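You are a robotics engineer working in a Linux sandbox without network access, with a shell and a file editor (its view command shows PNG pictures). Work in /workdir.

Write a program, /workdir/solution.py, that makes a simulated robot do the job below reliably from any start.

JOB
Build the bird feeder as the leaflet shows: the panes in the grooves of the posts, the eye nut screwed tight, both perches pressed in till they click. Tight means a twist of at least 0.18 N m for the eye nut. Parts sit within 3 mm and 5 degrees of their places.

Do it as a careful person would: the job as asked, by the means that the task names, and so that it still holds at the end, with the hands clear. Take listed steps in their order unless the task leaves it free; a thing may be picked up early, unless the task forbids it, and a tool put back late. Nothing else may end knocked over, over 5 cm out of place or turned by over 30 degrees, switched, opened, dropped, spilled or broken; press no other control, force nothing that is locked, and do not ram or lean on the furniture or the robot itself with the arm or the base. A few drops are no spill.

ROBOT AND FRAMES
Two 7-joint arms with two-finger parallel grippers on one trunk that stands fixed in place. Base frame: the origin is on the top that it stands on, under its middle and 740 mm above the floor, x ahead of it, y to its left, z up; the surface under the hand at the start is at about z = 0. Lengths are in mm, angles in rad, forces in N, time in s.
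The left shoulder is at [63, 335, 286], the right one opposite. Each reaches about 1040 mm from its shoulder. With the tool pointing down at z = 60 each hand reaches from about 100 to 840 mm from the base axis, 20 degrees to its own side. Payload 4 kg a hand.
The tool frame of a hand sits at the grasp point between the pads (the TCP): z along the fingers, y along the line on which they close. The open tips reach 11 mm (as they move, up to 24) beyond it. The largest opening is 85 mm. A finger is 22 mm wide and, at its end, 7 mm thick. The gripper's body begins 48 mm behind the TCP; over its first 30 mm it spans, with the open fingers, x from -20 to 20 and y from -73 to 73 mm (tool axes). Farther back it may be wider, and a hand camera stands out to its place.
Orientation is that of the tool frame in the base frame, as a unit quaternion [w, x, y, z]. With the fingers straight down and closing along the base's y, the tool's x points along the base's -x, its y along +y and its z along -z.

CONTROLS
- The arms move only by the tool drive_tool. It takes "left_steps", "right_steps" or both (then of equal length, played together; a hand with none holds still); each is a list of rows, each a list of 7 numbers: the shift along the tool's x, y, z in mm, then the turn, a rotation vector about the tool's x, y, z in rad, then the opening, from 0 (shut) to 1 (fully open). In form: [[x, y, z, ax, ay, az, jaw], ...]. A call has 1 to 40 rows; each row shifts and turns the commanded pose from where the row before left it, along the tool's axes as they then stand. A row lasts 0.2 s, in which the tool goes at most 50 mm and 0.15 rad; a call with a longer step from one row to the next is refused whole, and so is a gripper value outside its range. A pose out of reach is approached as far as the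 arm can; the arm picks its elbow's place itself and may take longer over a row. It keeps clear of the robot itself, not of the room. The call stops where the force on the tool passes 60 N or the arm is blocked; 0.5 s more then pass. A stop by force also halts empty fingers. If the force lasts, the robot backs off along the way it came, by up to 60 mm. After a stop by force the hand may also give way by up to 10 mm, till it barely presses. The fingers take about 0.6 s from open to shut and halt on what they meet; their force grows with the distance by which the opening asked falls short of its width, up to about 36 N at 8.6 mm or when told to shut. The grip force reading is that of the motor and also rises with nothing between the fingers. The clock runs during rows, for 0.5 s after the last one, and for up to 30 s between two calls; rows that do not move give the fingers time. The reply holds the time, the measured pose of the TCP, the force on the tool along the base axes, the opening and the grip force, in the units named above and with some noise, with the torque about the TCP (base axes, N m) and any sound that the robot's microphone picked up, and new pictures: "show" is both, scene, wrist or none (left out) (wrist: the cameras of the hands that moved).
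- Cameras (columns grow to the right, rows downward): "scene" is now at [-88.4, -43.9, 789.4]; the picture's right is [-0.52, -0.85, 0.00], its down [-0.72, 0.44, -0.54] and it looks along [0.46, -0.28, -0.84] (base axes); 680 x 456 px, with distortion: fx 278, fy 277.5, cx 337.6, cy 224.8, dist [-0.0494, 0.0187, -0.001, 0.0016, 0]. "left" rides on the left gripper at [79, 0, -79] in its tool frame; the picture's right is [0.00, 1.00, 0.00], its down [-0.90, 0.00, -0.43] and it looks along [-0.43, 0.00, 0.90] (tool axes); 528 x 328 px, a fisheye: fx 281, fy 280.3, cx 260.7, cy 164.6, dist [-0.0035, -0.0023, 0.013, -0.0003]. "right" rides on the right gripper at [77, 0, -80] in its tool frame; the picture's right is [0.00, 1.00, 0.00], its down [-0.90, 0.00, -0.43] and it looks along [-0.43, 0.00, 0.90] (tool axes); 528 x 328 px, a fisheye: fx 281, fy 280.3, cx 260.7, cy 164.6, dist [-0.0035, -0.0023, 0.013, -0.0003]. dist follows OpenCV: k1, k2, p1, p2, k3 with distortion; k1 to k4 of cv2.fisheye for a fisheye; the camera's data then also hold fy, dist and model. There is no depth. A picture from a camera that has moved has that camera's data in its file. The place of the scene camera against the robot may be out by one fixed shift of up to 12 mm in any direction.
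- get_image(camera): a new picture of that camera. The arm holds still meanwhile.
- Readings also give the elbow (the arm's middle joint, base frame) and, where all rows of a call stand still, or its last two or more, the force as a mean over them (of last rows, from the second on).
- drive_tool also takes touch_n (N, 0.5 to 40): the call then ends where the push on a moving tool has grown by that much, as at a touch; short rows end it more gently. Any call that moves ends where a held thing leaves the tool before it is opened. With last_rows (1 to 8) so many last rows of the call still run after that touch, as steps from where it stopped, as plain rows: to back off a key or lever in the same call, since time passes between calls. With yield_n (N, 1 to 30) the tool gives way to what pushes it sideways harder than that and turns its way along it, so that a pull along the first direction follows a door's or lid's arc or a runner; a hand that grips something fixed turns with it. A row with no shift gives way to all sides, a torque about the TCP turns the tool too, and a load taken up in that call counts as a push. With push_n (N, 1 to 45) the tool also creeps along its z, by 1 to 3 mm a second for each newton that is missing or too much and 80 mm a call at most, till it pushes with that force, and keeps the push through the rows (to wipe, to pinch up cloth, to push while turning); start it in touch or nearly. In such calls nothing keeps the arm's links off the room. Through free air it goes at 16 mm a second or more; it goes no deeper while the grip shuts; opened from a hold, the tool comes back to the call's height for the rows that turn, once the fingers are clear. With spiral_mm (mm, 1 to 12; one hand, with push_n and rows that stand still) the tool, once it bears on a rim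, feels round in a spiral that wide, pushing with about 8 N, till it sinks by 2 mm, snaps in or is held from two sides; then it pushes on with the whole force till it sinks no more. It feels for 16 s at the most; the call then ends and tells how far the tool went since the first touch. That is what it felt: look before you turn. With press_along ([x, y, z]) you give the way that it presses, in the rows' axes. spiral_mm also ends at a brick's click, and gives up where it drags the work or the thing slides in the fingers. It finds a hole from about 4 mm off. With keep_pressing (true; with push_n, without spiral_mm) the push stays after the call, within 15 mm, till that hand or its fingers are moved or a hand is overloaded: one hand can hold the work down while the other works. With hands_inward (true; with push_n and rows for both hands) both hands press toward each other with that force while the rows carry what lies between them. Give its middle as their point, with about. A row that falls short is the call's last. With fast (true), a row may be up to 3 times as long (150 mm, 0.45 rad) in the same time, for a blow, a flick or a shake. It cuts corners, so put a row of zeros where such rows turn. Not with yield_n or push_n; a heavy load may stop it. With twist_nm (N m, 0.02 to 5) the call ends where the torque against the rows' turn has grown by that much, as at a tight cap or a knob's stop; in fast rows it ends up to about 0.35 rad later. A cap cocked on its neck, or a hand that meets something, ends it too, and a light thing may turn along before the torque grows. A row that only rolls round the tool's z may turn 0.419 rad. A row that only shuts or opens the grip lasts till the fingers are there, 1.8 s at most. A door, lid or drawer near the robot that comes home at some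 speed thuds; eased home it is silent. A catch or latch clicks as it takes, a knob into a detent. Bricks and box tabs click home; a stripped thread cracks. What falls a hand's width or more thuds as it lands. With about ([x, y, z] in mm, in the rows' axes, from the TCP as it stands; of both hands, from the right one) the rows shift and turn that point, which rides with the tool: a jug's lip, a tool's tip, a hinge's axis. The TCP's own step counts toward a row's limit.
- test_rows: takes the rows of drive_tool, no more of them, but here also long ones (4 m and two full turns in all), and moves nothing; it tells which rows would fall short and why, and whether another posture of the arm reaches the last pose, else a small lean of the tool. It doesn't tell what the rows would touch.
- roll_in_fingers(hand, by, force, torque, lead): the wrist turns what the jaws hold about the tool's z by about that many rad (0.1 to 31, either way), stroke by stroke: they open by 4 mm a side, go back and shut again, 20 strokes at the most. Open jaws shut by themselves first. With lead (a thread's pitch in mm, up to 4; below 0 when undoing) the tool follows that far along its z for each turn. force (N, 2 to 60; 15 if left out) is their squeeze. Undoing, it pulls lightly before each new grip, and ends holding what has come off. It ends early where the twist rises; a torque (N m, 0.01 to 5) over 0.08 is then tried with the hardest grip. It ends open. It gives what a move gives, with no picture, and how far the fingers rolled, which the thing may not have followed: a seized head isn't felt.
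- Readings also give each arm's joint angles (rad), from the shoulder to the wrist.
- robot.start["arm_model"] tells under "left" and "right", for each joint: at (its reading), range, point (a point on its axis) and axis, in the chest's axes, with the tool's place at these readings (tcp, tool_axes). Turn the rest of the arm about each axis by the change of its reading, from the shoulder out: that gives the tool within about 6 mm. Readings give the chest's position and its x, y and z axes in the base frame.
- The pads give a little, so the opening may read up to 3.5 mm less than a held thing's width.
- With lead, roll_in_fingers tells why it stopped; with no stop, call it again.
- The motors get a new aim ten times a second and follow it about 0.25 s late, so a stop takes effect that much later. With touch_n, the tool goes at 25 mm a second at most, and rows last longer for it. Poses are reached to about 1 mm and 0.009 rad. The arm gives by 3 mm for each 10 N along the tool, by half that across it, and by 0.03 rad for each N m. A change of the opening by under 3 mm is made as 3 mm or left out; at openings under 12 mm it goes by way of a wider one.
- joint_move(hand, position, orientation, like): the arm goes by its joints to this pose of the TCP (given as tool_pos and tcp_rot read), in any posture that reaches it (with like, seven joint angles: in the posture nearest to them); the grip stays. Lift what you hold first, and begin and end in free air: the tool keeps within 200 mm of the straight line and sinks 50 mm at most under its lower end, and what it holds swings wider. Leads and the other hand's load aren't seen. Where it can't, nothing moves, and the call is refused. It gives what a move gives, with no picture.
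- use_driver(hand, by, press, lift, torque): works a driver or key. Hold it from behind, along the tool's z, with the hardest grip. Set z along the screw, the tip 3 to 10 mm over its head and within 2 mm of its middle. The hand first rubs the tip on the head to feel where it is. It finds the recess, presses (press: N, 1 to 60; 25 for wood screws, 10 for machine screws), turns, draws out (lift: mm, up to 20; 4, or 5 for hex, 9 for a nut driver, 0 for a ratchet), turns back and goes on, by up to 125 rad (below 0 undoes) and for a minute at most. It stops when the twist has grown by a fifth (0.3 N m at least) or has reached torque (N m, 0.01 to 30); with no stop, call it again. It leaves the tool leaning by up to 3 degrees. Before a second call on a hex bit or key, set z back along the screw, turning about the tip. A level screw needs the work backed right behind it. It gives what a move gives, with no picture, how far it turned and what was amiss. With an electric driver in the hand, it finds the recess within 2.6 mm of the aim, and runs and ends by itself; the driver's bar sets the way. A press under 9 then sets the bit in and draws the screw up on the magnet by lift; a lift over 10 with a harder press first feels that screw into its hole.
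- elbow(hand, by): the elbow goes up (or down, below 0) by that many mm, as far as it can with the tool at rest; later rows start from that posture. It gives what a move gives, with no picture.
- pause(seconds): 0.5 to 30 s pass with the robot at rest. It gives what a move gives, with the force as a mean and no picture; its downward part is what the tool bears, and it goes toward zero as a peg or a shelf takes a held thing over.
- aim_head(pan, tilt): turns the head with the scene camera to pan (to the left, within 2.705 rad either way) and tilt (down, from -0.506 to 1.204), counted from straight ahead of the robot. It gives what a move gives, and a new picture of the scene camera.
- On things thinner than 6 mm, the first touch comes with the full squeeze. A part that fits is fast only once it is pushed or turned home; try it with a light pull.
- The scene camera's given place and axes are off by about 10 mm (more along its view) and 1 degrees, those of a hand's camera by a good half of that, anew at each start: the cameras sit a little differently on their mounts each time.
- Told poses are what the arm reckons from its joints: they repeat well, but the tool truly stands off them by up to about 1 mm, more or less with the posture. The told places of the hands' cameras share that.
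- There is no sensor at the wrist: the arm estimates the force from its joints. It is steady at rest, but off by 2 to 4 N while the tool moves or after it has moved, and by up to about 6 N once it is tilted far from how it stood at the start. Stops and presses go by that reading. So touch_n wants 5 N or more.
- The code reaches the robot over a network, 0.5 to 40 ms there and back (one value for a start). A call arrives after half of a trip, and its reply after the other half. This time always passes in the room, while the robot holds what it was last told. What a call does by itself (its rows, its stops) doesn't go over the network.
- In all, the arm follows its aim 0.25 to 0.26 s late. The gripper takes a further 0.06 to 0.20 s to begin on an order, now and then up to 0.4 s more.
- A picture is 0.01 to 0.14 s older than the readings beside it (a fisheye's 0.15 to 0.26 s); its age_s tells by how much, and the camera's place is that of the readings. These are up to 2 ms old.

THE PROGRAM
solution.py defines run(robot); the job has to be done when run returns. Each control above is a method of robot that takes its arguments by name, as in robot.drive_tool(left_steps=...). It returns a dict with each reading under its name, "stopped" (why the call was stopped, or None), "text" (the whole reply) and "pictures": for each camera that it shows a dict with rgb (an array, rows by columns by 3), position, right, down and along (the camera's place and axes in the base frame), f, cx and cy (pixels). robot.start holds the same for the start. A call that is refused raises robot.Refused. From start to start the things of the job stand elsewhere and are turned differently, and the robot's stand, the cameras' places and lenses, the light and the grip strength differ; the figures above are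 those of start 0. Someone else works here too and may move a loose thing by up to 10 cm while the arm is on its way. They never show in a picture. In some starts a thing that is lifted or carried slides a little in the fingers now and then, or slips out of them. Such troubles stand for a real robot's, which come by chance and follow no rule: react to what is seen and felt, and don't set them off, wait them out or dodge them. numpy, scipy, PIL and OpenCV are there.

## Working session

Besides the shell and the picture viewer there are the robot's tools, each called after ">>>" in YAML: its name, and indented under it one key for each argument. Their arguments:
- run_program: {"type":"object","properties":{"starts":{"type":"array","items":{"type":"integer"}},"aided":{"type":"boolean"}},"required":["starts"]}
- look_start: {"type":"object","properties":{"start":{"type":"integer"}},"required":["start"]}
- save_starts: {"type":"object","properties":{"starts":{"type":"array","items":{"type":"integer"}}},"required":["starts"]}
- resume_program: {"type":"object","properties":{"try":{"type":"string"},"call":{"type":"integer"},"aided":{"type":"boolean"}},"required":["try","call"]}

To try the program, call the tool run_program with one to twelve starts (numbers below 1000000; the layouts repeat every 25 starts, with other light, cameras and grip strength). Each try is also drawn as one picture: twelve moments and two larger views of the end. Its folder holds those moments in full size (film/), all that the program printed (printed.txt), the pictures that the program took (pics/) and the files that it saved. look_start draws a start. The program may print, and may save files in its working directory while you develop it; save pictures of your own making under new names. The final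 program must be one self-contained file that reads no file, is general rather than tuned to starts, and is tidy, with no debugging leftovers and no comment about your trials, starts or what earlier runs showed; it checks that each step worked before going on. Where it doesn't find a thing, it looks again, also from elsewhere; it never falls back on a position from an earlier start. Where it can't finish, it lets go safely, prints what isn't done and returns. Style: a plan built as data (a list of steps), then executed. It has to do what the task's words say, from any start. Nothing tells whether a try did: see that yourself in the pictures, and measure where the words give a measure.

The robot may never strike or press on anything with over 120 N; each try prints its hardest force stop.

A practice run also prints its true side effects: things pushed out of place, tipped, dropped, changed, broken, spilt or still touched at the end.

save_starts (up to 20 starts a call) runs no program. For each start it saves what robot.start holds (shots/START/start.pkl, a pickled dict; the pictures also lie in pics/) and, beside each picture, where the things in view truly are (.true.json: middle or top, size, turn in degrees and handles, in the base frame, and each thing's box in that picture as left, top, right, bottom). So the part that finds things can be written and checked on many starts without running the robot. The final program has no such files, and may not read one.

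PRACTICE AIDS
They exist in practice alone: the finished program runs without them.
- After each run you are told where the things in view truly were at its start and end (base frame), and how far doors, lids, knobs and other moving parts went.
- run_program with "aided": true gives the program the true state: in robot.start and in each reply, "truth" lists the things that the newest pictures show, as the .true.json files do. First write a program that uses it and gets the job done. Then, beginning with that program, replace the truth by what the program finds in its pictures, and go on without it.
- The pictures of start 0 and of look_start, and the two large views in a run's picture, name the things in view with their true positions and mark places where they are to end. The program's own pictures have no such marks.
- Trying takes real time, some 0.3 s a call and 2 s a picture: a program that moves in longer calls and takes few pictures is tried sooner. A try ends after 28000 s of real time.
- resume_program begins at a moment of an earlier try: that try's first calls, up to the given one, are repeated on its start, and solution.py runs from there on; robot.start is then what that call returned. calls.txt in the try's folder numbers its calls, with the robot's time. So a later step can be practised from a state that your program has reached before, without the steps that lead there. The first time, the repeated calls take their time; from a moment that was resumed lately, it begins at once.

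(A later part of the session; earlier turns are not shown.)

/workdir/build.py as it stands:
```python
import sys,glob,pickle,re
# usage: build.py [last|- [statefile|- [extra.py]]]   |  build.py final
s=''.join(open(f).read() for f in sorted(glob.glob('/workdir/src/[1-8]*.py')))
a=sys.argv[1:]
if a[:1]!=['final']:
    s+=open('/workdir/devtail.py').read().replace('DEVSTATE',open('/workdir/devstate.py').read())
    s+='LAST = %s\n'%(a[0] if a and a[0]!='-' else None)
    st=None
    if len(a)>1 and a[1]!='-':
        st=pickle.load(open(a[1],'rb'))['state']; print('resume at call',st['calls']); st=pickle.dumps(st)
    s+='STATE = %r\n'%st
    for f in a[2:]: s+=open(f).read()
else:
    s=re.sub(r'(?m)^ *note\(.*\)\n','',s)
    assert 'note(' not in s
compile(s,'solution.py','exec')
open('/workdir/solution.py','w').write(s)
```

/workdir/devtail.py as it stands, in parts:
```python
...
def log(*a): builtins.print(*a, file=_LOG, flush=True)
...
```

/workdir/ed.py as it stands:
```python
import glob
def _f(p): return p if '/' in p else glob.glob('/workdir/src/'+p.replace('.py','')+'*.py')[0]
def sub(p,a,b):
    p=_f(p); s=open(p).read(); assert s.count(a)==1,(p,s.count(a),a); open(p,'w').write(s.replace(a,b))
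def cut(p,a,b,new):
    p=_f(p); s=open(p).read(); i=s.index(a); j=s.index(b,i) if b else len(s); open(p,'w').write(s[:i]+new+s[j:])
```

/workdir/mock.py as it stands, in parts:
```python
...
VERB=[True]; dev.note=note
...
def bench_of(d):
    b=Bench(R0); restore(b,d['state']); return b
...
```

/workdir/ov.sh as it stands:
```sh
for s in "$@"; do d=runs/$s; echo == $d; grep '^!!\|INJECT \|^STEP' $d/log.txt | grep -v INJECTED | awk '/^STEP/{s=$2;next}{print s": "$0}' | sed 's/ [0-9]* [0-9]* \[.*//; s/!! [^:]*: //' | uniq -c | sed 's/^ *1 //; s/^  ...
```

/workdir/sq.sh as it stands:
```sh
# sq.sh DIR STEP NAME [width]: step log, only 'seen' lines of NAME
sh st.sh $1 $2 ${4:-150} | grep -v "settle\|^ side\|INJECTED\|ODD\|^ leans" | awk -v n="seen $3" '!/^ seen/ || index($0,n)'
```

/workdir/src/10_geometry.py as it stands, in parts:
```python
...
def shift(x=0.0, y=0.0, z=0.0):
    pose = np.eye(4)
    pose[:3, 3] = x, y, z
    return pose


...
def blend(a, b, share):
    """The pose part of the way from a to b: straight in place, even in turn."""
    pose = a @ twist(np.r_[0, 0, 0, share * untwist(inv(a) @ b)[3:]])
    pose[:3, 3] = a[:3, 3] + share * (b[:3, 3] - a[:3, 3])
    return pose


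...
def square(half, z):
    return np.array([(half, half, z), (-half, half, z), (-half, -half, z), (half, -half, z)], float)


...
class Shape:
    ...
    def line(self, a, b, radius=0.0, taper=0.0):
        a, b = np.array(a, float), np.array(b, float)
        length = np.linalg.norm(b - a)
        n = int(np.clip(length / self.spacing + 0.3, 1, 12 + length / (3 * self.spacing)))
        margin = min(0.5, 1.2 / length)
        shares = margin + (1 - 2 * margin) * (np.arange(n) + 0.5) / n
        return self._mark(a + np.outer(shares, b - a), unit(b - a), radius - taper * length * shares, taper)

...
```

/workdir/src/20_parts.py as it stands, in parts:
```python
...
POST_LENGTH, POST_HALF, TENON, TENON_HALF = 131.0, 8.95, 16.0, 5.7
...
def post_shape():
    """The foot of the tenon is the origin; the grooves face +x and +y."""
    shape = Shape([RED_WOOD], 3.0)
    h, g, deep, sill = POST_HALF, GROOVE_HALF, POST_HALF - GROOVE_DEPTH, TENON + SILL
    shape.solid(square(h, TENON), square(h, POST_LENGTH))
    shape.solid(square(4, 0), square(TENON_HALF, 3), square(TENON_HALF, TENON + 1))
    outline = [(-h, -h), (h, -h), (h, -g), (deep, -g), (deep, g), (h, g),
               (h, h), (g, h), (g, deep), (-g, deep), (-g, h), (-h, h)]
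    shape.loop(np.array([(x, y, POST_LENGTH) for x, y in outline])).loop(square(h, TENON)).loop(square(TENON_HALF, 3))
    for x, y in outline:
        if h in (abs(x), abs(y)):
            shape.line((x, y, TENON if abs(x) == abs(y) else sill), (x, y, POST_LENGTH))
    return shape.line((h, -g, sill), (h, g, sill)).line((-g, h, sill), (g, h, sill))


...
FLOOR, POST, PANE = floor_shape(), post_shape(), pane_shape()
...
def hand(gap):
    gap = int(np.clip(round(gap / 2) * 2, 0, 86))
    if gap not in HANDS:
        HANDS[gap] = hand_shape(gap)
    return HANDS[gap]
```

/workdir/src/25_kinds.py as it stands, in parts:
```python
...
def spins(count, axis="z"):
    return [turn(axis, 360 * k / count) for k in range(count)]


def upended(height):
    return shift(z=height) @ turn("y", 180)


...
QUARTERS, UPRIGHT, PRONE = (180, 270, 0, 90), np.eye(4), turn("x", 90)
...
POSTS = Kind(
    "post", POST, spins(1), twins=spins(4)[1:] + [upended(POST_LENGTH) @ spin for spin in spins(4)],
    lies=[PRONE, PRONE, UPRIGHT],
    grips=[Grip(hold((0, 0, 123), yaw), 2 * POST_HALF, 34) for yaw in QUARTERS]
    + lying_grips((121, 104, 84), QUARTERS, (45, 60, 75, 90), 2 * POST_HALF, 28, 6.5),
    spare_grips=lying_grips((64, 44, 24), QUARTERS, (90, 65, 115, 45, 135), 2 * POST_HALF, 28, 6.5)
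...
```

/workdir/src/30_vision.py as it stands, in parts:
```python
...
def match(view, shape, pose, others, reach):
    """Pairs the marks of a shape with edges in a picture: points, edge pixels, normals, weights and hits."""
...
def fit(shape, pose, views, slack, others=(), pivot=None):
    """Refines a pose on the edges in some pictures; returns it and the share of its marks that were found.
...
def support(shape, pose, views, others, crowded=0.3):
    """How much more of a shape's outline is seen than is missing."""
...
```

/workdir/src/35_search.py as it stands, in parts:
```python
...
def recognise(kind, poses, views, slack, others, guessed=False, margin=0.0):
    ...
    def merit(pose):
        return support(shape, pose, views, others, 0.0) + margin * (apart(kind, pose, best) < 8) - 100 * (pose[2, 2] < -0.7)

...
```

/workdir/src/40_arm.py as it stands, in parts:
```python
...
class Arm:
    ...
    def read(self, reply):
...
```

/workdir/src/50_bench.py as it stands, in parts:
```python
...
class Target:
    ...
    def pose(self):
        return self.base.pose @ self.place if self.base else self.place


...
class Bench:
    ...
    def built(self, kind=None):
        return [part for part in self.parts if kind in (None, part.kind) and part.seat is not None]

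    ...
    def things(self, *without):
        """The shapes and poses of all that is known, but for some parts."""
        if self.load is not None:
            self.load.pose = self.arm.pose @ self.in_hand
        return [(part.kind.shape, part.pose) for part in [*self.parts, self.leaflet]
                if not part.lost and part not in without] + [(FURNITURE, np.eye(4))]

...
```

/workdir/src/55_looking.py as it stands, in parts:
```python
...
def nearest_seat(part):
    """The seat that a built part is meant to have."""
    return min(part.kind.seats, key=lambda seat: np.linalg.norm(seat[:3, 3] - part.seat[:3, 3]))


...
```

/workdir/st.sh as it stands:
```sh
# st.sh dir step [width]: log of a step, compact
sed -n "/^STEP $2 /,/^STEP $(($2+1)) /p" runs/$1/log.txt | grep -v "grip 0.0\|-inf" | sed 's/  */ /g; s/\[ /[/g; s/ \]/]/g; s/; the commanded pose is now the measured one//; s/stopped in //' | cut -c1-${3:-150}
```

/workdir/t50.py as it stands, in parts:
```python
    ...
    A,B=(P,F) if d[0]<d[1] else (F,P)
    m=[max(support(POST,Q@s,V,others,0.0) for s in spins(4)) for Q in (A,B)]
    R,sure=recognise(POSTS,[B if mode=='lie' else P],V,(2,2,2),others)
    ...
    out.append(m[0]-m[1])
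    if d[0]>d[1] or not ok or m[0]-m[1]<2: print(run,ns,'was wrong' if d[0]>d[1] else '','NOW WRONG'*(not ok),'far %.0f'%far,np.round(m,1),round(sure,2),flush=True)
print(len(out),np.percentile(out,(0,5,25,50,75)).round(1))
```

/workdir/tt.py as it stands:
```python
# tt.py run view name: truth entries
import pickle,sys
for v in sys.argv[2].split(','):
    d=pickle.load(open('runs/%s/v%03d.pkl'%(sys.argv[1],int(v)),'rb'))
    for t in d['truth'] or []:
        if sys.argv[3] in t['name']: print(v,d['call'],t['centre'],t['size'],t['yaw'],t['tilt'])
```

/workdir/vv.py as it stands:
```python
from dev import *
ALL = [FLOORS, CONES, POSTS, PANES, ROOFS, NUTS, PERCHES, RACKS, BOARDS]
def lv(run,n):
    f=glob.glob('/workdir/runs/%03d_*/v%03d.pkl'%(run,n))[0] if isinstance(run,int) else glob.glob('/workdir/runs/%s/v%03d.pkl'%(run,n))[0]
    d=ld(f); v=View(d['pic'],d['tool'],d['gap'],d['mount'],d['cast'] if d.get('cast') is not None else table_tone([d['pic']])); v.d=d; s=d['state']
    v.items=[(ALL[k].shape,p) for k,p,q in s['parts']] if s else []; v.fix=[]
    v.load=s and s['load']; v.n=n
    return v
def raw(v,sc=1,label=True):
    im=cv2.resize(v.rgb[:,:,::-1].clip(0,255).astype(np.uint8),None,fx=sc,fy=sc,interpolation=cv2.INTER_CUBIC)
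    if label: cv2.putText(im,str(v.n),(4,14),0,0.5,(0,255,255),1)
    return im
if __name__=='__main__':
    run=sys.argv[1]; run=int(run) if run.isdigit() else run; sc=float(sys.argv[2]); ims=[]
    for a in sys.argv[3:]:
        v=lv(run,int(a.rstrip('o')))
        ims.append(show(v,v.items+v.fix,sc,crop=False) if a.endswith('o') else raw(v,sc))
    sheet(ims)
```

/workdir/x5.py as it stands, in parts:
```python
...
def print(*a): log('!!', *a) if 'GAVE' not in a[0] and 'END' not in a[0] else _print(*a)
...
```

```bash
cd /workdir; python - <<'E'
from ed import *
sub('25',"twins=spins(4)[1:] + [upended(POST_LENGTH) @ spin for spin in spins(4)]","twins=spins(4)[1:] + [upended(POST_LENGTH + TENON) @ spin for spin in spins(4)]")
sub('20',"""    for x, y in outline:
        if h in""","""    for x, y, z in square(TENON_HALF, 3):
        shape.line((x, y, z), (x, y, TENON))
    for x, y in outline:
        if h in""")
E
python build.py >/dev/null; sed -i 's/if d\[0\]>d\[1\] or not ok or m/if not ok or m/' t50.py;  export OMP_NUM_THREADS=1; time python t50.py lie 150 | tail -40; grep -n -A22 "def line" src/10_geometry.py
```

```text
146
048_start159 [86, 87, 88] off [40. 37.]
048_start161 [56, 57] off [69. 61.]
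048_start161 [125, 126, 127] off [38. 40.]
048_start162 [31, 32, 33] off [89. 94.]
048_start162 [37, 38, 39] off [66. 76.]
048_start162 [40, 41, 42]  NOW WRONG far 221 [28.  13.6] 0.0
048_start164 [80] was wrong  far 197 [14.  12.3] 1.0
048_start173 [146, 147, 148] off [20. 21.]
055_start176 [45, 46, 47]  NOW WRONG far 226 [29.7 26.2] 0.0
055_start180 [48, 49, 50]  NOW WRONG far 329 [21.4 25.8] 0.85
055_start180 [76]   far 126 [8.2 6.8] 0.82
055_start180 [84, 85, 86, 87]   far 192 [21.2 19.5] 0.76
055_start181 [49, 50, 51]  NOW WRONG far 405 [38.5 27.1] 0.0
055_start181 [57]  NOW WRONG far 148 [15.  14.6] 0.0
055_start181 [64, 65, 66] off [ 8. 17.]
056_start190 [54]   far 191 [12.1 10.4] 1.0
056_start190 [58]   far 191 [10.5  9.7] 0.93
056_start191 [48, 49, 50] was wrong NOW WRONG far 218 [51.6 33.4] 0.0
056_start191 [48, 49, 50] was wrong NOW WRONG far 218 [51.6 33.4] 0.0
056_start191 [55, 56, 57] off [18.  6.]
056_start191 [55, 56, 57] off [18.  6.]
143 [-4.4  2.   4.9 11.7 17.3]
155:    def line(self, a, b, radius=0.0, taper=0.0):
156-        a, b = np.array(a, float), np.array(b, float)
157-        length = np.linalg.norm(b - a)
158-        n = int(np.clip(length / self.spacing + 0.3, 1, 12 + length / (3 * self.spacing)))
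159-        margin = min(0.5, 1.2 / length)
160-        shares = margin + (1 - 2 * margin) * (np.arange(n) + 0.5) / n
161-        return self._mark(a + np.outer(shares, b - a), unit(b - a), radius - taper * length * shares, taper)
162-
163-    def loop(self, corners):
164-        for a, b in zip(corners, np.roll(corners, -1, axis=0)):
165-            self.line(a, b)
166-        return self
167-
168-    def ring(self, radius, pose, thickness=0.0, count=24):
169-        points = circle(radius, 0, count)
170-        return self._mark(apply(pose, points), unit(np.cross(UP, points)) @ pose[:3, :3].T, thickness)
171-
172-    def prism(self, low, high):
173-        """A solid between two outlines, with all its edges marked."""
174-        self.solid(low, high).loop(low).loop(high)
175-        for a, b in zip(low, high):
176-            self.line(a, b)
177-        return self
real	1m19.044s
user	1m17.732s
sys	0m1.289s
```

```bash
cd /workdir; export OMP_NUM_THREADS=1; time python t50.py stand 300 | tail -40
```

```text
708
035_start116 [8, 9, 10]   far 267 [21.7 20.2] 0.84
039_start105 [31, 32, 33] off [93. 95.]
039_start106 [8, 9, 10]   far 295 [18.9 21.1] 0.77
040_start125 [8, 9, 10]   far 287 [25.7 24.4] 0.83
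048_start159 [68, 69, 70] off [ 9. 25.]
048_start161 [44, 45, 46] off [ 8. 22.]
048_start161 [73, 74]   far 355 [0.2 2.1] 0.89
048_start161 [163, 164]   far 359 [2.6 1.4] 0.91
048_start173 [100] was wrong NOW WRONG far 197 [-3.6 -1.7] 0.62
048_start173 [111] was wrong NOW WRONG far 184 [-7.5 -4.7] 0.74
055_start175 [27, 28, 29] was wrong NOW WRONG far 289 [-6.2 -3.9] 0.72
055_start175 [30, 31, 32] was wrong NOW WRONG far 188 [-8.7  1.9] 0.72
055_start175 [61] was wrong NOW WRONG far 198 [3.6 5. ] 0.78
055_start182 [8, 9, 10]   far 292 [31.1 34.6] 0.78
056_start190 [8, 9, 10]   far 297 [27.8 26.2] 0.8
056_start191 [78] was wrong NOW WRONG far 194 [18.3 16.5] 0.91
056_start191 [78] was wrong NOW WRONG far 194 [18.3 16.5] 0.91
056_start191 [78, 79, 80, 81] was wrong NOW WRONG far 184 [52.1 38. ] 0.81
056_start191 [84, 85] was wrong NOW WRONG far 272 [23.7 19.1] 0.89
056_start191 [84, 85] was wrong NOW WRONG far 272 [23.7 19.1] 0.89
300 [-10.5   3.    7.4   9.6  13.7]
real	1m18.031s
user	1m16.296s
sys	0m1.580s
```

```bash
cd /workdir; sh ov.sh 056_start190 056_start197 056_start195 056_start196; sh st.sh 056_start191 11 170 | grep -v "settle\|INJECTED\|ODD\|seen board\|seen plain\|seen perch\|seen roof\|seen eye\|side" | grep "^!!\|leans\|inspected\|lowered\|seen post\|thud" | head -60;  for s in 12 13 14; do sh st.sh 056_start191 $s 170 | grep "^!!\|leans\|inspected\|lowered\|seen post\|thud"; done
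```

```text
== runs/056_start190
5: INJECT seed cone;9: INJECT post;2x 10: INJECT pane;12: the pane does not go in;13: the part slipped out of the fingers;13: the fingers missed the pane;13: the part slipped out of the fingers;6x 13: no grip fits the pane;5x 13: the fingers missed the pane;13: !! GAVE UP at 13 slide pane 4 into its grooves;14: the floor is not where it was;15: INJECT eye nut;15: the part slipped out of the fingers;20: !! END after call 1011 cpu 471
== runs/056_start197
5: the part slipped out of the fingers;6: INJECT post;8: INJECT post;12: INJECT pane;14: INJECT roof;15: INJECT eye nut;9x 15: the right hand did not get where it was sent;2x 17: INJECT perch;20: !! END after call 621 cpu 162
== runs/056_start195
9: INJECT post;11: INJECT pane;12: the part slipped out of the fingers;12: INJECT pane;13: the pane is not where it was seen;5x 13: no grip fits the pane;13: the part slipped out of the fingers;14: the roof is not where it was seen;20: !! END after call 630 cpu 205
== runs/056_start196
5: INJECT seed cone;5: the seed cone is no longer between the pads;5: the part slipped out of the fingers;7: INJECT post;8: INJECT post;2x 10: INJECT pane;11: INJECT pane;2x 13: no grip fits the pane;2x 13: the fingers missed the pane;13: no grip fits the pane;15: INJECT eye nut;15: the fingers missed the eye nut;2x 15: the part slipped out of the fingers;17: INJECT perch;17: the part slipped out of the fingers;19: INJECT perch;20: !! END after call 869 cpu 383
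 leans [[0.1, -0.1], [-11.7, -7.3], [0.4, -0.1], [0.3, -0.1]]
 leans [[0.0, -0.1], [-11.3, -9.7], [0.3, -0.0], [0.2, -0.2]]
 leans [[0.0, -0.1], [-11.6, -9.6], [0.4, -0.1], [0.4, -0.2]]
!! slide pane 2 into its grooves: the part slipped out of the fingers
 leans [[0.2, 0.0], [-10.6, -9.6], [0.5, -0.1], [0.4, -0.2]]
 leans [[0.2, 0.0], [-10.7, -9.8], [0.5, -0.0], [0.4, -0.2]]
 leans [[0.2, -0.1], [-10.7, -9.5], [0.5, -0.0], [0.4, -0.1]]
 leans [[0.2, -0.1], [-2.7, -4.4], [-0.6, 0.7], [0.2, -0.1]]
 leans [[0.2, -0.1], [-2.1, -3.5], [-0.2, 0.1], [0.1, -0.1]]
 lowered -0.19 [-2. 0.7 1.7]
 inspected 0.66 [0.08 0.4 -2.76 -0.43 -0.05 -2.04]
!! slide pane 2 into its grooves: the pane does not seem to sit as it should
 leans [[0.0, -0.2], [-5.1, -3.1], [0.2, 0.2], [0.1, -0.2]]
 leans [[-0.1, -0.1], [-11.1, -1.9], [0.3, 0.2], [0.1, -0.2]]
 leans [[-0.0, -0.1], [-11.4, -0.9], [0.4, 0.2], [0.1, -0.2]]
!! slide pane 2 into its grooves: the floor is not where it was
 leans [[-0.0, -0.2], [-9.2, -0.8], [0.2, 0.1], [-0.5, -0.2]]
 leans [[-0.2, -0.2], [-2.3, 5.9], [0.1, 0.1], [-0.2, -0.3]]
 leans [[-0.3, -0.2], [-1.9, 4.7], [0.4, 0.0], [-0.2, -0.3]]
 leans [[-0.2, -0.3], [-1.5, 3.8], [0.1, 0.1], [-0.2, -0.3]]
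 lowered 47.73 [-1.4 1.2 1.9]
 inspected 0.73 [-0.05 -0.02 -1.14 1.09 0.05 -1.66]
 leans [[-0.2, -0.4], [-1.2, 3.0], [0.3, 0.3], [-0.4, -0.3]]
 leans [[-0.3, -0.3], [-1.0, 2.4], [0.3, 0.3], [-0.5, -0.4]]
 leans [[-0.3, -0.3], [-0.8, 1.9], [0.3, 0.3], [-0.6, -0.4]]
 leans [[-0.4, -0.3], [-0.6, 1.5], [0.3, 0.3], [-0.6, -0.4]]
 leans [[0.0, -0.4], [5.5, -1.6], [0.3, 0.2], [-0.4, -0.4]]
 lowered 0.22 [-1.1 0.5 1.4]
 inspected 1.0 [-0. -0.46 0.81 0.92 0.01 0.17]
 leans [[-0.3, -0.2], [4.4, -1.3], [0.3, 0.3], [-0.4, -0.3]]
 leans [[-0.1, -0.2], [3.5, -1.0], [0.4, 0.3], [-0.6, -0.4]]
 leans [[-0.1, -0.1], [2.8, -0.8], [0.5, 0.3], [-0.6, -0.3]]
 leans [[-0.0, -0.1], [2.2, -0.7], [0.5, 0.3], [-0.5, -0.3]]
 leans [[-0.1, -0.1], [-0.6, -1.3], [0.5, 0.3], [-0.5, -0.3]]
 lowered 47.81 [-4.8 3.3 3.]
 inspected 0.76 [0.04 0.34 -1.2 0.64 -0.05 2.3]
 leans [[-0.3, -0.2], [-0.4, -1.0], [0.5, 0.1], [-0.3, -0.2]]
 lowered 0.6 [-1.9 0.1 1.]
 inspected 0.83 [0.13 0.03 0.01 0.01 -0.16 0.03]
```

```bash
cd /workdir; grep -n "seen post v\[27, \|seen post v\[30, \|seen post v\[61\]" runs/055_start175/log.txt | cut -c1-190; python tt.py 055_start175 32,61 post; sh ov.sh 055_start175; grep -n "seen post v\[100\]\|seen post v\[111\]" runs/048_start173/log.txt | cut -c1-190;  python tt.py 048_start173 100 post
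```

```text
69:   seen post v[27, 28, 29] 0.84 moved [-0.15  0.29  0.06] [-0.1  0.2  1.2] -> [ 633.68 -515.68   10.55] [-0.   0.1 96. ]
71:   seen post v[27, 28, 29] 0.58 moved [ -4.71  -6.51 -35.35] [-3.1  1.6  0.3] -> [ 620.99 -387.91   10.98] [  -2.7    1.4 -177.1]
72:   seen post v[30, 31, 32] 0.71 moved [4.86 5.76 0.27] [ 2.6 -2.2 -0.8] -> [ 616.44 -393.91   10.86] [  -0.1   -0.7 -177.9]
149:   seen post v[61] 0.79 moved [1.31 0.39 0.01] [ 1.1 -0.5 -6.3] -> [ 614.02 -393.27   15.2 ] [  0.1  -1.4 175.9]
32 105 [640.0, -581.0, 76.0] [18.0, 18.0, 131.0] 95.0 0
32 105 [633.0, -516.0, 76.0] [18.0, 18.0, 131.0] 95.0 0
32 105 [617.0, -395.0, 92.0] [18.0, 18.0, 131.0] -179.0 1
32 105 [476.0, -130.0, 68.0] [18.0, 18.0, 131.0] -96.0 0
61 218 [467.0, -221.0, 68.0] [18.0, 18.0, 131.0] -5.0 0
61 218 [568.0, -139.0, 68.0] [18.0, 18.0, 131.0] 174.0 0
61 218 [617.0, -395.0, 92.0] [18.0, 18.0, 131.0] -179.0 0
61 218 [477.0, -130.0, 68.0] [18.0, 18.0, 131.0] -95.0 0
== runs/055_start175
2x 7: INJECT post;8: INJECT post;13: INJECT pane;13: the part slipped out of the fingers;14: INJECT roof;15: the eye nut does not seem to sit as it should;2x 17: INJECT perch;2x 17: no clear way for the left hand;17: the perch is not where it was seen;17: no clear way for the left hand;17: the perch is not where it was seen;17: no clear way for the left hand;4x 17: the perch is not where it was seen;17: !! GAVE UP at 17 lay perch 1 in its notches
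253:   seen post v[100] 0.59 moved [-0.45 -4.08  0.18] [-0.1 -2.  94.4] -> [ 628.45 -410.95   10.5 ] [  -1.4   -1.1 -177.2]
264:   seen post v[111] 0.65 moved [ 9.4   4.44 -0.28] [  0.1   1.6 157. ] -> [ 631.84 -421.4    10.3 ] [ 1.4 -0.2 56.5]
100 313 [618.0, -606.0, 76.0] [18.0, 18.0, 131.0] 88.0 0
100 313 [620.0, -541.0, 76.0] [18.0, 18.0, 131.0] 88.0 0
100 313 [622.0, -476.0, 76.0] [18.0, 18.0, 131.0] 178.0 0
100 313 [633.0, -418.0, 92.0] [18.0, 18.0, 131.0] 112.0 1
```

```bash
cd /workdir; python - <<'E'
from ed import *
sub('25',"""    "post", POST, spins(1), twins=spins(4)[1:] + [upended(POST_LENGTH + TENON) @ spin for spin in spins(4)],
    lies=[PRONE, PRONE, UPRIGHT],""","""    "post", POST, spins(1), lies=[PRONE, PRONE, UPRIGHT],
    twins=[*spins(4)[1:], *(upended(POST_LENGTH + TENON) @ spin for spin in spins(4)), shift(z=TENON), shift(z=-TENON)],""")
sub('35',"- 100 * (pose[2, 2] < -0.7)","- 8 * (pose[2, 2] < -0.7)")
E
python build.py >/dev/null; sed -i 's/if not ok or m\[0\]-m\[1\]<2/if not ok/; s/    m=\[max(support/    if mode!="lie" and A is F and not any(t["tilt"]>170 for v in V for t in v.d["truth"] or [] if "post" in t["name"]): A=P@shift(z=16)\n    m=[max(support/' t50.py;  export OMP_NUM_THREADS=1; (python t50.py lie 150 | grep -v off > /tmp/a.txt &  python t50.py stand 500 | tail -40; wait; cat /tmp/a.txt)
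```

```text
708
039_start105 [31, 32, 33] off [93. 95.]
048_start159 [68, 69, 70] off [ 9. 25.]
048_start161 [44, 45, 46] off [ 8. 22.]
048_start161 [131, 132, 133] off [ 7. 21.]
048_start173 [100] was wrong NOW WRONG far 197 [-6.9 -1.7] 0.62
048_start173 [111] was wrong NOW WRONG far 184 [-3.7 -4.7] 0.74
056_start191 [78] was wrong NOW WRONG far 194 [18.3 16.5] 0.91
056_start191 [78] was wrong NOW WRONG far 194 [18.3 16.5] 0.91
056_start191 [84, 85] was wrong NOW WRONG far 272 [23.7 19.1] 0.89
056_start191 [84, 85] was wrong NOW WRONG far 272 [23.7 19.1] 0.89
056_start193 [36, 37, 38] off [18. 10.]
498 [-18.9   3.8   7.5  10.2  13.6]
146
048_start162 [40, 41, 42]  NOW WRONG far 221 [28.  13.6] 0.0
055_start176 [45, 46, 47]  NOW WRONG far 226 [29.7 26.2] 0.0
055_start180 [48, 49, 50]  NOW WRONG far 329 [21.4 25.8] 0.85
055_start181 [49, 50, 51]  NOW WRONG far 405 [38.5 27.1] 0.0
055_start181 [57]  NOW WRONG far 148 [15.  14.6] 0.0
056_start191 [48, 49, 50] was wrong NOW WRONG far 218 [51.6 33.4] 0.0
056_start191 [48, 49, 50] was wrong NOW WRONG far 218 [51.6 33.4] 0.0
143 [-4.4  2.   4.9 11.7 17.3]
```

```bash
cd /workdir; cat > t51.py <<'E'
from mock import *
from vv import lv
import re,random
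VERB[0]=False
cases=[]
for f in sorted(glob.glob('runs/05[56]*/log.txt')):
    L=open(f).read().split('\n')
    for l,n in zip(L,L[1:]):
        m=re.match(r'\s+seen pane v\[([\d, ]+)\]',l)
        if m and 'inspected' in n: cases.append((f.split('/')[1],[int(x) for x in m[1].split(',')]))
out=[]
for run,ns in cases:
    V=[lv(run,n) for n in ns][:1]; b=bench_of(V[0].d); r=[]
    for post in b.built(POSTS):
        others=b.things(post)+[(hand(b.arm.gap),b.arm.pose)]
        starts=[blend(b.floor.pose@nearest_seat(post),post.pose,s) for s in (0.8,0.0)]
        found=[fit(POST,s,V,(0.1,0.1,0.2,1.2,1.2,0.7),others,s@shift(z=TENON)) for s in starts]
        pose,share=max(found,key=lambda e:support(POST,e[0],V,others)); r.append(share)
    if '191' in run: print(run,ns,np.round(r,2))
    else: out+=r
print(len(out),np.sort(out)[:12].round(2))
E
OMP_NUM_THREADS=1 python t51.py
```

```text
056_start191 [148, 149] [1.   0.39 0.98 0.96]
056_start191 [171, 172] [0.93 0.44 0.81 0.98]
056_start191 [197, 198] [0.91 0.49 0.78 0.99]
056_start191 [208, 209] [0.9  0.49 0.95 0.85]
056_start191 [219, 220] [0.9  0.43 0.97 0.73]
264 [0.63 0.64 0.66 0.68 0.68 0.69 0.7  0.7  0.72 0.72 0.72 0.72]
```

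```bash
cd /workdir; sh sq.sh 056_start190 12 pane 160 | grep -v "^ seen" | cut -c1-150 | tail -22;  sh sq.sh 056_start190 13 XXX 160 | head -70
```

```text
!! slide pane 3 into its grooves: the pane does not go in
 held pane v[108] 0.84 moved [0.07 -0.28 0.18] [0.1 0.2 0.] -> [424.61 -562.4 50.57] [0.1 -0.1 88.1] 7.0 2.1 0.0
 entered False 9.97 [0. 1.6 -0.7] [0. 0.] [0.43 0.29 -7.81]
 [398 t836] touch [425.5, -584.4, 118.1] f [-1.9, -1.0, -0.2] m [0.31, -0.09, -0.08] row 11 (right hand)
 lowered -0.43 [-1.9 -1. -0.2]
 push 0 -2.86 None [-0.7 0.8 -3.]
 push 1 -7.79 None [-1.6 -1.1 -1.3]
 push 1 6.76 None [1.1 4.5 -1.9]
 push 0 -2.91 None [0.6 0.3 -0.7]
 push 1 -7.87 None [-1. -0.2 -0.4]
 push 1 6.92 None [0.5 4.4 -1.5]
 push 0 -2.76 None [0. 1.5 -0.5]
 push 1 -7.73 None [0.7 -1.5 -2.]
 push 1 6.73 None [-0.1 4.8 -0.7]
 grip 3.0 right 3.04 0 [424.63 -584.64 118.47] [-180. 0. -92.1] [553.49 -185.32 139.93] [179.9 -0.1 4.7] 0
 gripped 2.8 [0.21 -0.04 0.62]
 held pane v[116, 117] 0.87 moved [1.43 -0.3 -0.31] [-0.1 -0.2 0.1] -> [530.03 -184.43 156.57] [0.3 0.1 -171.5] 14.6 13.4 0.0
 entered False 94.72 [-0.6 2.3 -2.1] [0. 0.] [0.11 0.4 -8.2]
 [452 t963] touch [554.5, -185.6, 142.8] f [0.3, 1.2, -2.0] m [-0.03, 0.13, -0.04] row 4 (right hand)
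 lowered -0.48 [-2.8 0.5 15.]
 inspected 0.96 [-0. -1.2 1.05 1.92 0.05 1.13]
STEP 13 slide pane 4 into its grooves after call 458 t 970.7 cpu 101
STEP 13 slide pane 4 into its grooves after call 458 t 970.7 cpu 101
 push 1 -6.97 None [-0.3 -2. -1.8]
 push 1 4.38 None [-1.6 2.4 -1.9]
 push 1 6.97 None [-1.3 2.6 1.1]
 push 1 -7.44 None [0.2 -0.9 -4.]
 push 1 4.54 None [-1.6 3.8 -2.]
 push 1 7.04 None [-1.8 2.7 -3.3]
 push 1 -7.43 None [-0.6 -1.2 -1.7]
 push 1 4.52 None [1.3 1.9 -0.8]
 push 1 6.93 None [0.3 1.3 -1.8]
 grip 3.0 right 3.53 9 [549.52 -441.8 91.01] [179.9 -35. 93.8] [426.77 -520.9 106.5] [179.9 55. 87.9] 0
 gripped 2.8 [-0.05 0.92 0.69]
 held pane v[127] 0.83 moved [-0.11 -0.04 -0.14] [-0. 0. 0.] -> [425.96 -562.7 50.47] [-0.1 0.1 -92.] 7.4 6.6 0.0
 entered False 10.62 [-1.6 0.8 -2.3] [0. 0.] [0.03 0.41 -7.18]
 [508 t1088] touch [427.5, -522.0, 105.9] f [-2.5, 1.6, -2.2] m [-0.4, 0.13, 0.1] row 11 (right hand)
 lowered 0.52 [-2.5 1.6 -2.2]
 push 1 -7.48 None [-0.1 -2.3 -0.5]
 push 1 4.4 None [-3.1 2.4 0.]
 push 1 7.03 None [1.9 3.2 -2.3]
 push 1 -6.97 None [-1.1 0. -1.6]
 push 1 4.02 None [-1.1 1.5 -1.9]
 push 1 6.77 None [-0.4 2.3 -1.4]
 push 1 -6.88 None [0.6 0.7 -2.1]
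 push 1 3.9 None [-0.5 2.6 -3.4]
 push 1 6.57 None [0.2 -0.9 -1.3]
 grip 3.0 right 3.57 0 [424.19 -585.06 117.38] [-179.9 0.1 -92.] [567.32 -285.93 140.26] [-180. -0. 0.6] 0
 gripped 2.8 [-0.29 -0.32 0.26]
 [557 t1186] row 10 (right hand): the held thing left the tool
!! slide pane 4 into its grooves: the part slipped out of the fingers
 leaflet [349.61 -260. -0.] [0. 0. -1.6] 1.0
 grip 3.0 right 0.77 22 [411.79 -362.69 25.03] [163.2 -0.2 1.4] [569.75 -737.87 13.37] [180. 0. -38.7] 0
 gripped 0.0 [2.15 6.08 -4.48]
!! slide pane 4 into its grooves: the fingers missed the pane
 leaflet [349.44 -260. 0.] [0. 0. -1.6] 1.0
 grip 3.0 right 0.65 21 [401.85 -358.13 18.33] [173.8 -0.1 3.3] [560.45 -730.29 13.37] [-180. 0. -38.7] 0
 gripped 80.8 [0.78 -0.79 0.63]
 held pane v[147] 0.78 moved [-0.37 -0.05 -0.33] [-0.1 0.6 0.4] -> [608.76 -769.52 27.26] [-90.1 0.3 50.8] 10.7 9.7 0.0
 [600 t1300] touch [561.5, -731.0, 13.4] f [0.0, 0.1, -0.7] m [0.08, 0.15, -0.2] row 6 (right hand)
 entered True 0.6 [0. 0.1 -0.7] [0. 0.] [0.38 -0.76 -0.82]
 grip 3.0 right 0.72 16 [551.06 -722.27 16.23] [-179.9 -15. -38.7] [545.38 -300.65 105.37] [-179.7 75. -89.1] 48
 gripped 80.8 [1.94 -0.51 0.7]
 [616 t1336] heard: thud | row 16 (right hand): the held thing left the tool
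!! slide pane 4 into its grooves: the part slipped out of the fingers
 leaflet [349.53 -260. -0.] [0. 0. -1.6] 1.0
 shove [0.84 25.99 0.02] [0. 0. 0.] [541.54 -340.23 33.72] [-179.9 45.1 -91.8]
 shoved [1.36 25.53 0.38] [-0.3 -3.2 -2.]
!! slide pane 4 into its grooves: no grip fits the pane
 leaflet [349.68 -260. -0.] [0. 0. -1.7] 1.0
 leaflet [349.37 -259.99 -0.] [0. -0. -1.5] 1.0
 shove [0.55 25.99 0.06] [0. 0. 0.] [542.96 -318.11 33.48] [-179.9 45.1 -91.1]
 shoved [0.54 26.21 0.72] [-0.1 -0.5 -1.7]
!! slide pane 4 into its grooves: no grip fits the pane
 leaflet [349.79 -260.01 -0.] [0. 0. -1.7] 1.0
 leaflet [349.36 -259.99 -0.] [0. 0. -1.5] 1.0
 drag [17.11 -10.36 -0.01] [635.03 -340.35 29.96] [-180. -25. -90.]
 elbow 8.62 4.61 [588.1 -393.9 249.1] [179.9 -3.4 -121.1] [588.05 -393.78 249.14] [180. -3.5 -121.1]
 bears 6.7 [-0.23 0.45 -0.66] [-2.8 3.3 7.3]
 dragged [17.07 -7.75 -0.56] [-2.8 3. 4.6]
!! slide pane 4 into its grooves: no grip fits the pane
 leaflet [349.44 -259.99 -0.] [0. -0. -1.5] 1.0
 drag [9.64 -17.52 -0.04] [639.58 -338.65 28.36] [155. 0. -0.]
 elbow 72.28 4.54 [590.5 -286.3 249.8] [-179.9 -3.4 118.9] [590.09 -286.59 249.22] [180. -3.4 118.9]
 bears 7.2 [0.22 0.55 -2.56] [-2.6 3.7 6.5]
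 dragged [10.22 -13.45 -2.56] [-4.9 6.7 5.9]
!! slide pane 4 into its grooves: no grip fits the pane
 leaflet [349.04 -259.98 -0.] [0. -0. -1.4] 1.0
 drag [9.64 -17.52 -0.04] [645.75 -344.11 30.09] [180. -25. 30.]
 bears 7.1 [0.35 -0.59 -0.89] [-2. 1.9 7.7]
 dragged [10.05 -13.89 -0.99] [-1.6 6.9 8.3]
!! slide pane 4 into its grooves: no grip fits the pane
```

```bash
cd /workdir; for s in 10 11 12; do sh st.sh 056_start190 $s 150 | grep "^!!\|leans\|inspected\|lowered\|entered\|thud\|push\|INJECT \|STEP"; done | head -70; python vv.py 056_start190 1.3 94 95 97 98 106 107
```

```text
STEP 10 slide pane 1 into its grooves after call 243 t 517.5 cpu 64
 [254 t535] heard: thud
INJECT pane 9 22 [543.56 -334.46 113.16] [-0.1 0.3 92.6]
!! slide pane 1 into its grooves: INJECTED
 [281 t594] heard: thud
INJECT pane 25 34 [566.98 -225.32 266.24] [-0.4 -0.2 96.9]
!! slide pane 1 into its grooves: INJECTED
STEP 11 slide pane 2 into its grooves after call 297 t 627.7 cpu 76
STEP 11 slide pane 2 into its grooves after call 297 t 627.7 cpu 76
 leans [[0.4, -8.2], [0.3, 0.2], [0.3, -0.5], [-0.7, 6.8]]
 entered False 95.77 [-2.9 -0.3 -1.2] [0. 0.] [0.02 0.54 -7.26]
 lowered 0.27 [0.7 -0.8 0.3]
 inspected 0.95 [-0.04 -0.06 0.77 -0.18 0.04 0.38]
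 leans [[0.3, -8.4], [-0.1, -0.1], [0.4, -0.0], [0.2, 7.0]]
STEP 12 slide pane 3 into its grooves after call 317 t 670.3 cpu 79
STEP 12 slide pane 3 into its grooves after call 317 t 670.3 cpu 79
 push 1 -8.41 None [1.2 -1.4 0.5]
 push 1 7.03 None [0.2 3.1 0.6]
 leans [[-2.2, -8.6], [-0.1, 0.1], [0.5, 0.1], [-1.0, 6.6]]
 push 0 -2.23 None [-1.5 0.2 -1.2]
 push 1 -8.65 None [0.7 -1. -2.4]
 push 1 6.64 None [0. 1.5 -2.]
 leans [[-2.7, -8.2], [0.1, 0.1], [0.4, -0.2], [-1.2, 6.9]]
 push 0 -2.72 None [-0.5 0.2 -0.7]
 push 1 -8.19 None [1. -1.9 -1.8]
 push 1 6.93 None [-0.3 2.3 -1.4]
 leans [[-2.3, -8.2], [0.1, 0.0], [0.3, -0.1], [-1.6, 6.9]]
 leans [[-2.4, -8.0], [-0.0, 0.2], [0.6, -0.1], [-1.7, 6.9]]
 leans [[-2.3, -7.8], [0.1, 0.4], [0.8, -0.1], [-1.8, 6.9]]
 entered True 102.0 [0. 1.4 -0.1] [0. 0.] [-0.78 -0.53 -0.98]
 leans [[-2.5, -7.8], [0.0, 0.4], [0.8, -0.1], [-1.7, 7.0]]
 entered True 103.38 [-0.3 1.8 -1.3] [0. 0.6] [-0.74 0.48 0.31]
 leans [[-2.6, -7.8], [-0.1, 0.5], [0.8, -0.2], [-1.3, 7.0]]
 entered True 102.31 [0.6 -0.8 0.1] [-0. -0.6] [0.45 -0.46 -0.65]
 leans [[-2.7, -7.8], [0.2, -0.3], [0.8, -0.2], [-1.0, 6.9]]
 entered True 102.81 [1.7 1.3 -0.5] [-0. 0.6] [-0.88 1.35 -0.35]
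 leans [[-2.9, -7.8], [-0.2, 0.1], [0.8, -0.2], [-0.1, 6.8]]
 entered True 102.16 [-1.1 3. -0.8] [0. -0.6] [0.06 -0.79 -0.69]
!! slide pane 3 into its grooves: the pane does not go in
 entered False 9.97 [0. 1.6 -0.7] [0. 0.] [0.43 0.29 -7.81]
 lowered -0.43 [-1.9 -1. -0.2]
 push 0 -2.86 None [-0.7 0.8 -3.]
 push 1 -7.79 None [-1.6 -1.1 -1.3]
 push 1 6.76 None [1.1 4.5 -1.9]
 leans [[-2.9, -7.9], [-0.0, 0.1], [0.5, -0.2], [-0.6, 6.9]]
 push 0 -2.91 None [0.6 0.3 -0.7]
 push 1 -7.87 None [-1. -0.2 -0.4]
 push 1 6.92 None [0.5 4.4 -1.5]
 leans [[-2.8, -7.7], [-0.0, -0.0], [0.3, -0.1], [-0.6, 6.7]]
 push 0 -2.76 None [0. 1.5 -0.5]
 push 1 -7.73 None [0.7 -1.5 -2.]
 push 1 6.73 None [-0.1 4.8 -0.7]
 leans [[-1.9, -7.9], [-0.0, 0.1], [0.2, 0.0], [-0.8, 6.6]]
 leans [[-1.8, -7.9], [-0.0, 0.5], [0.5, -0.0], [-1.1, 6.8]]
 entered False 94.72 [-0.6 2.3 -2.1] [0. 0.] [0.11 0.4 -8.2]
 lowered -0.48 [-2.8 0.5 15.]
 inspected 0.96 [-0. -1.2 1.05 1.92 0.05 1.13]
 leans [[-3.6, -7.0], [-0.4, 4.4], [0.3, -0.1], [-0.3, 7.0]]
STEP 13 slide pane 4 into its grooves after call 458 t 970.7 cpu 101
```

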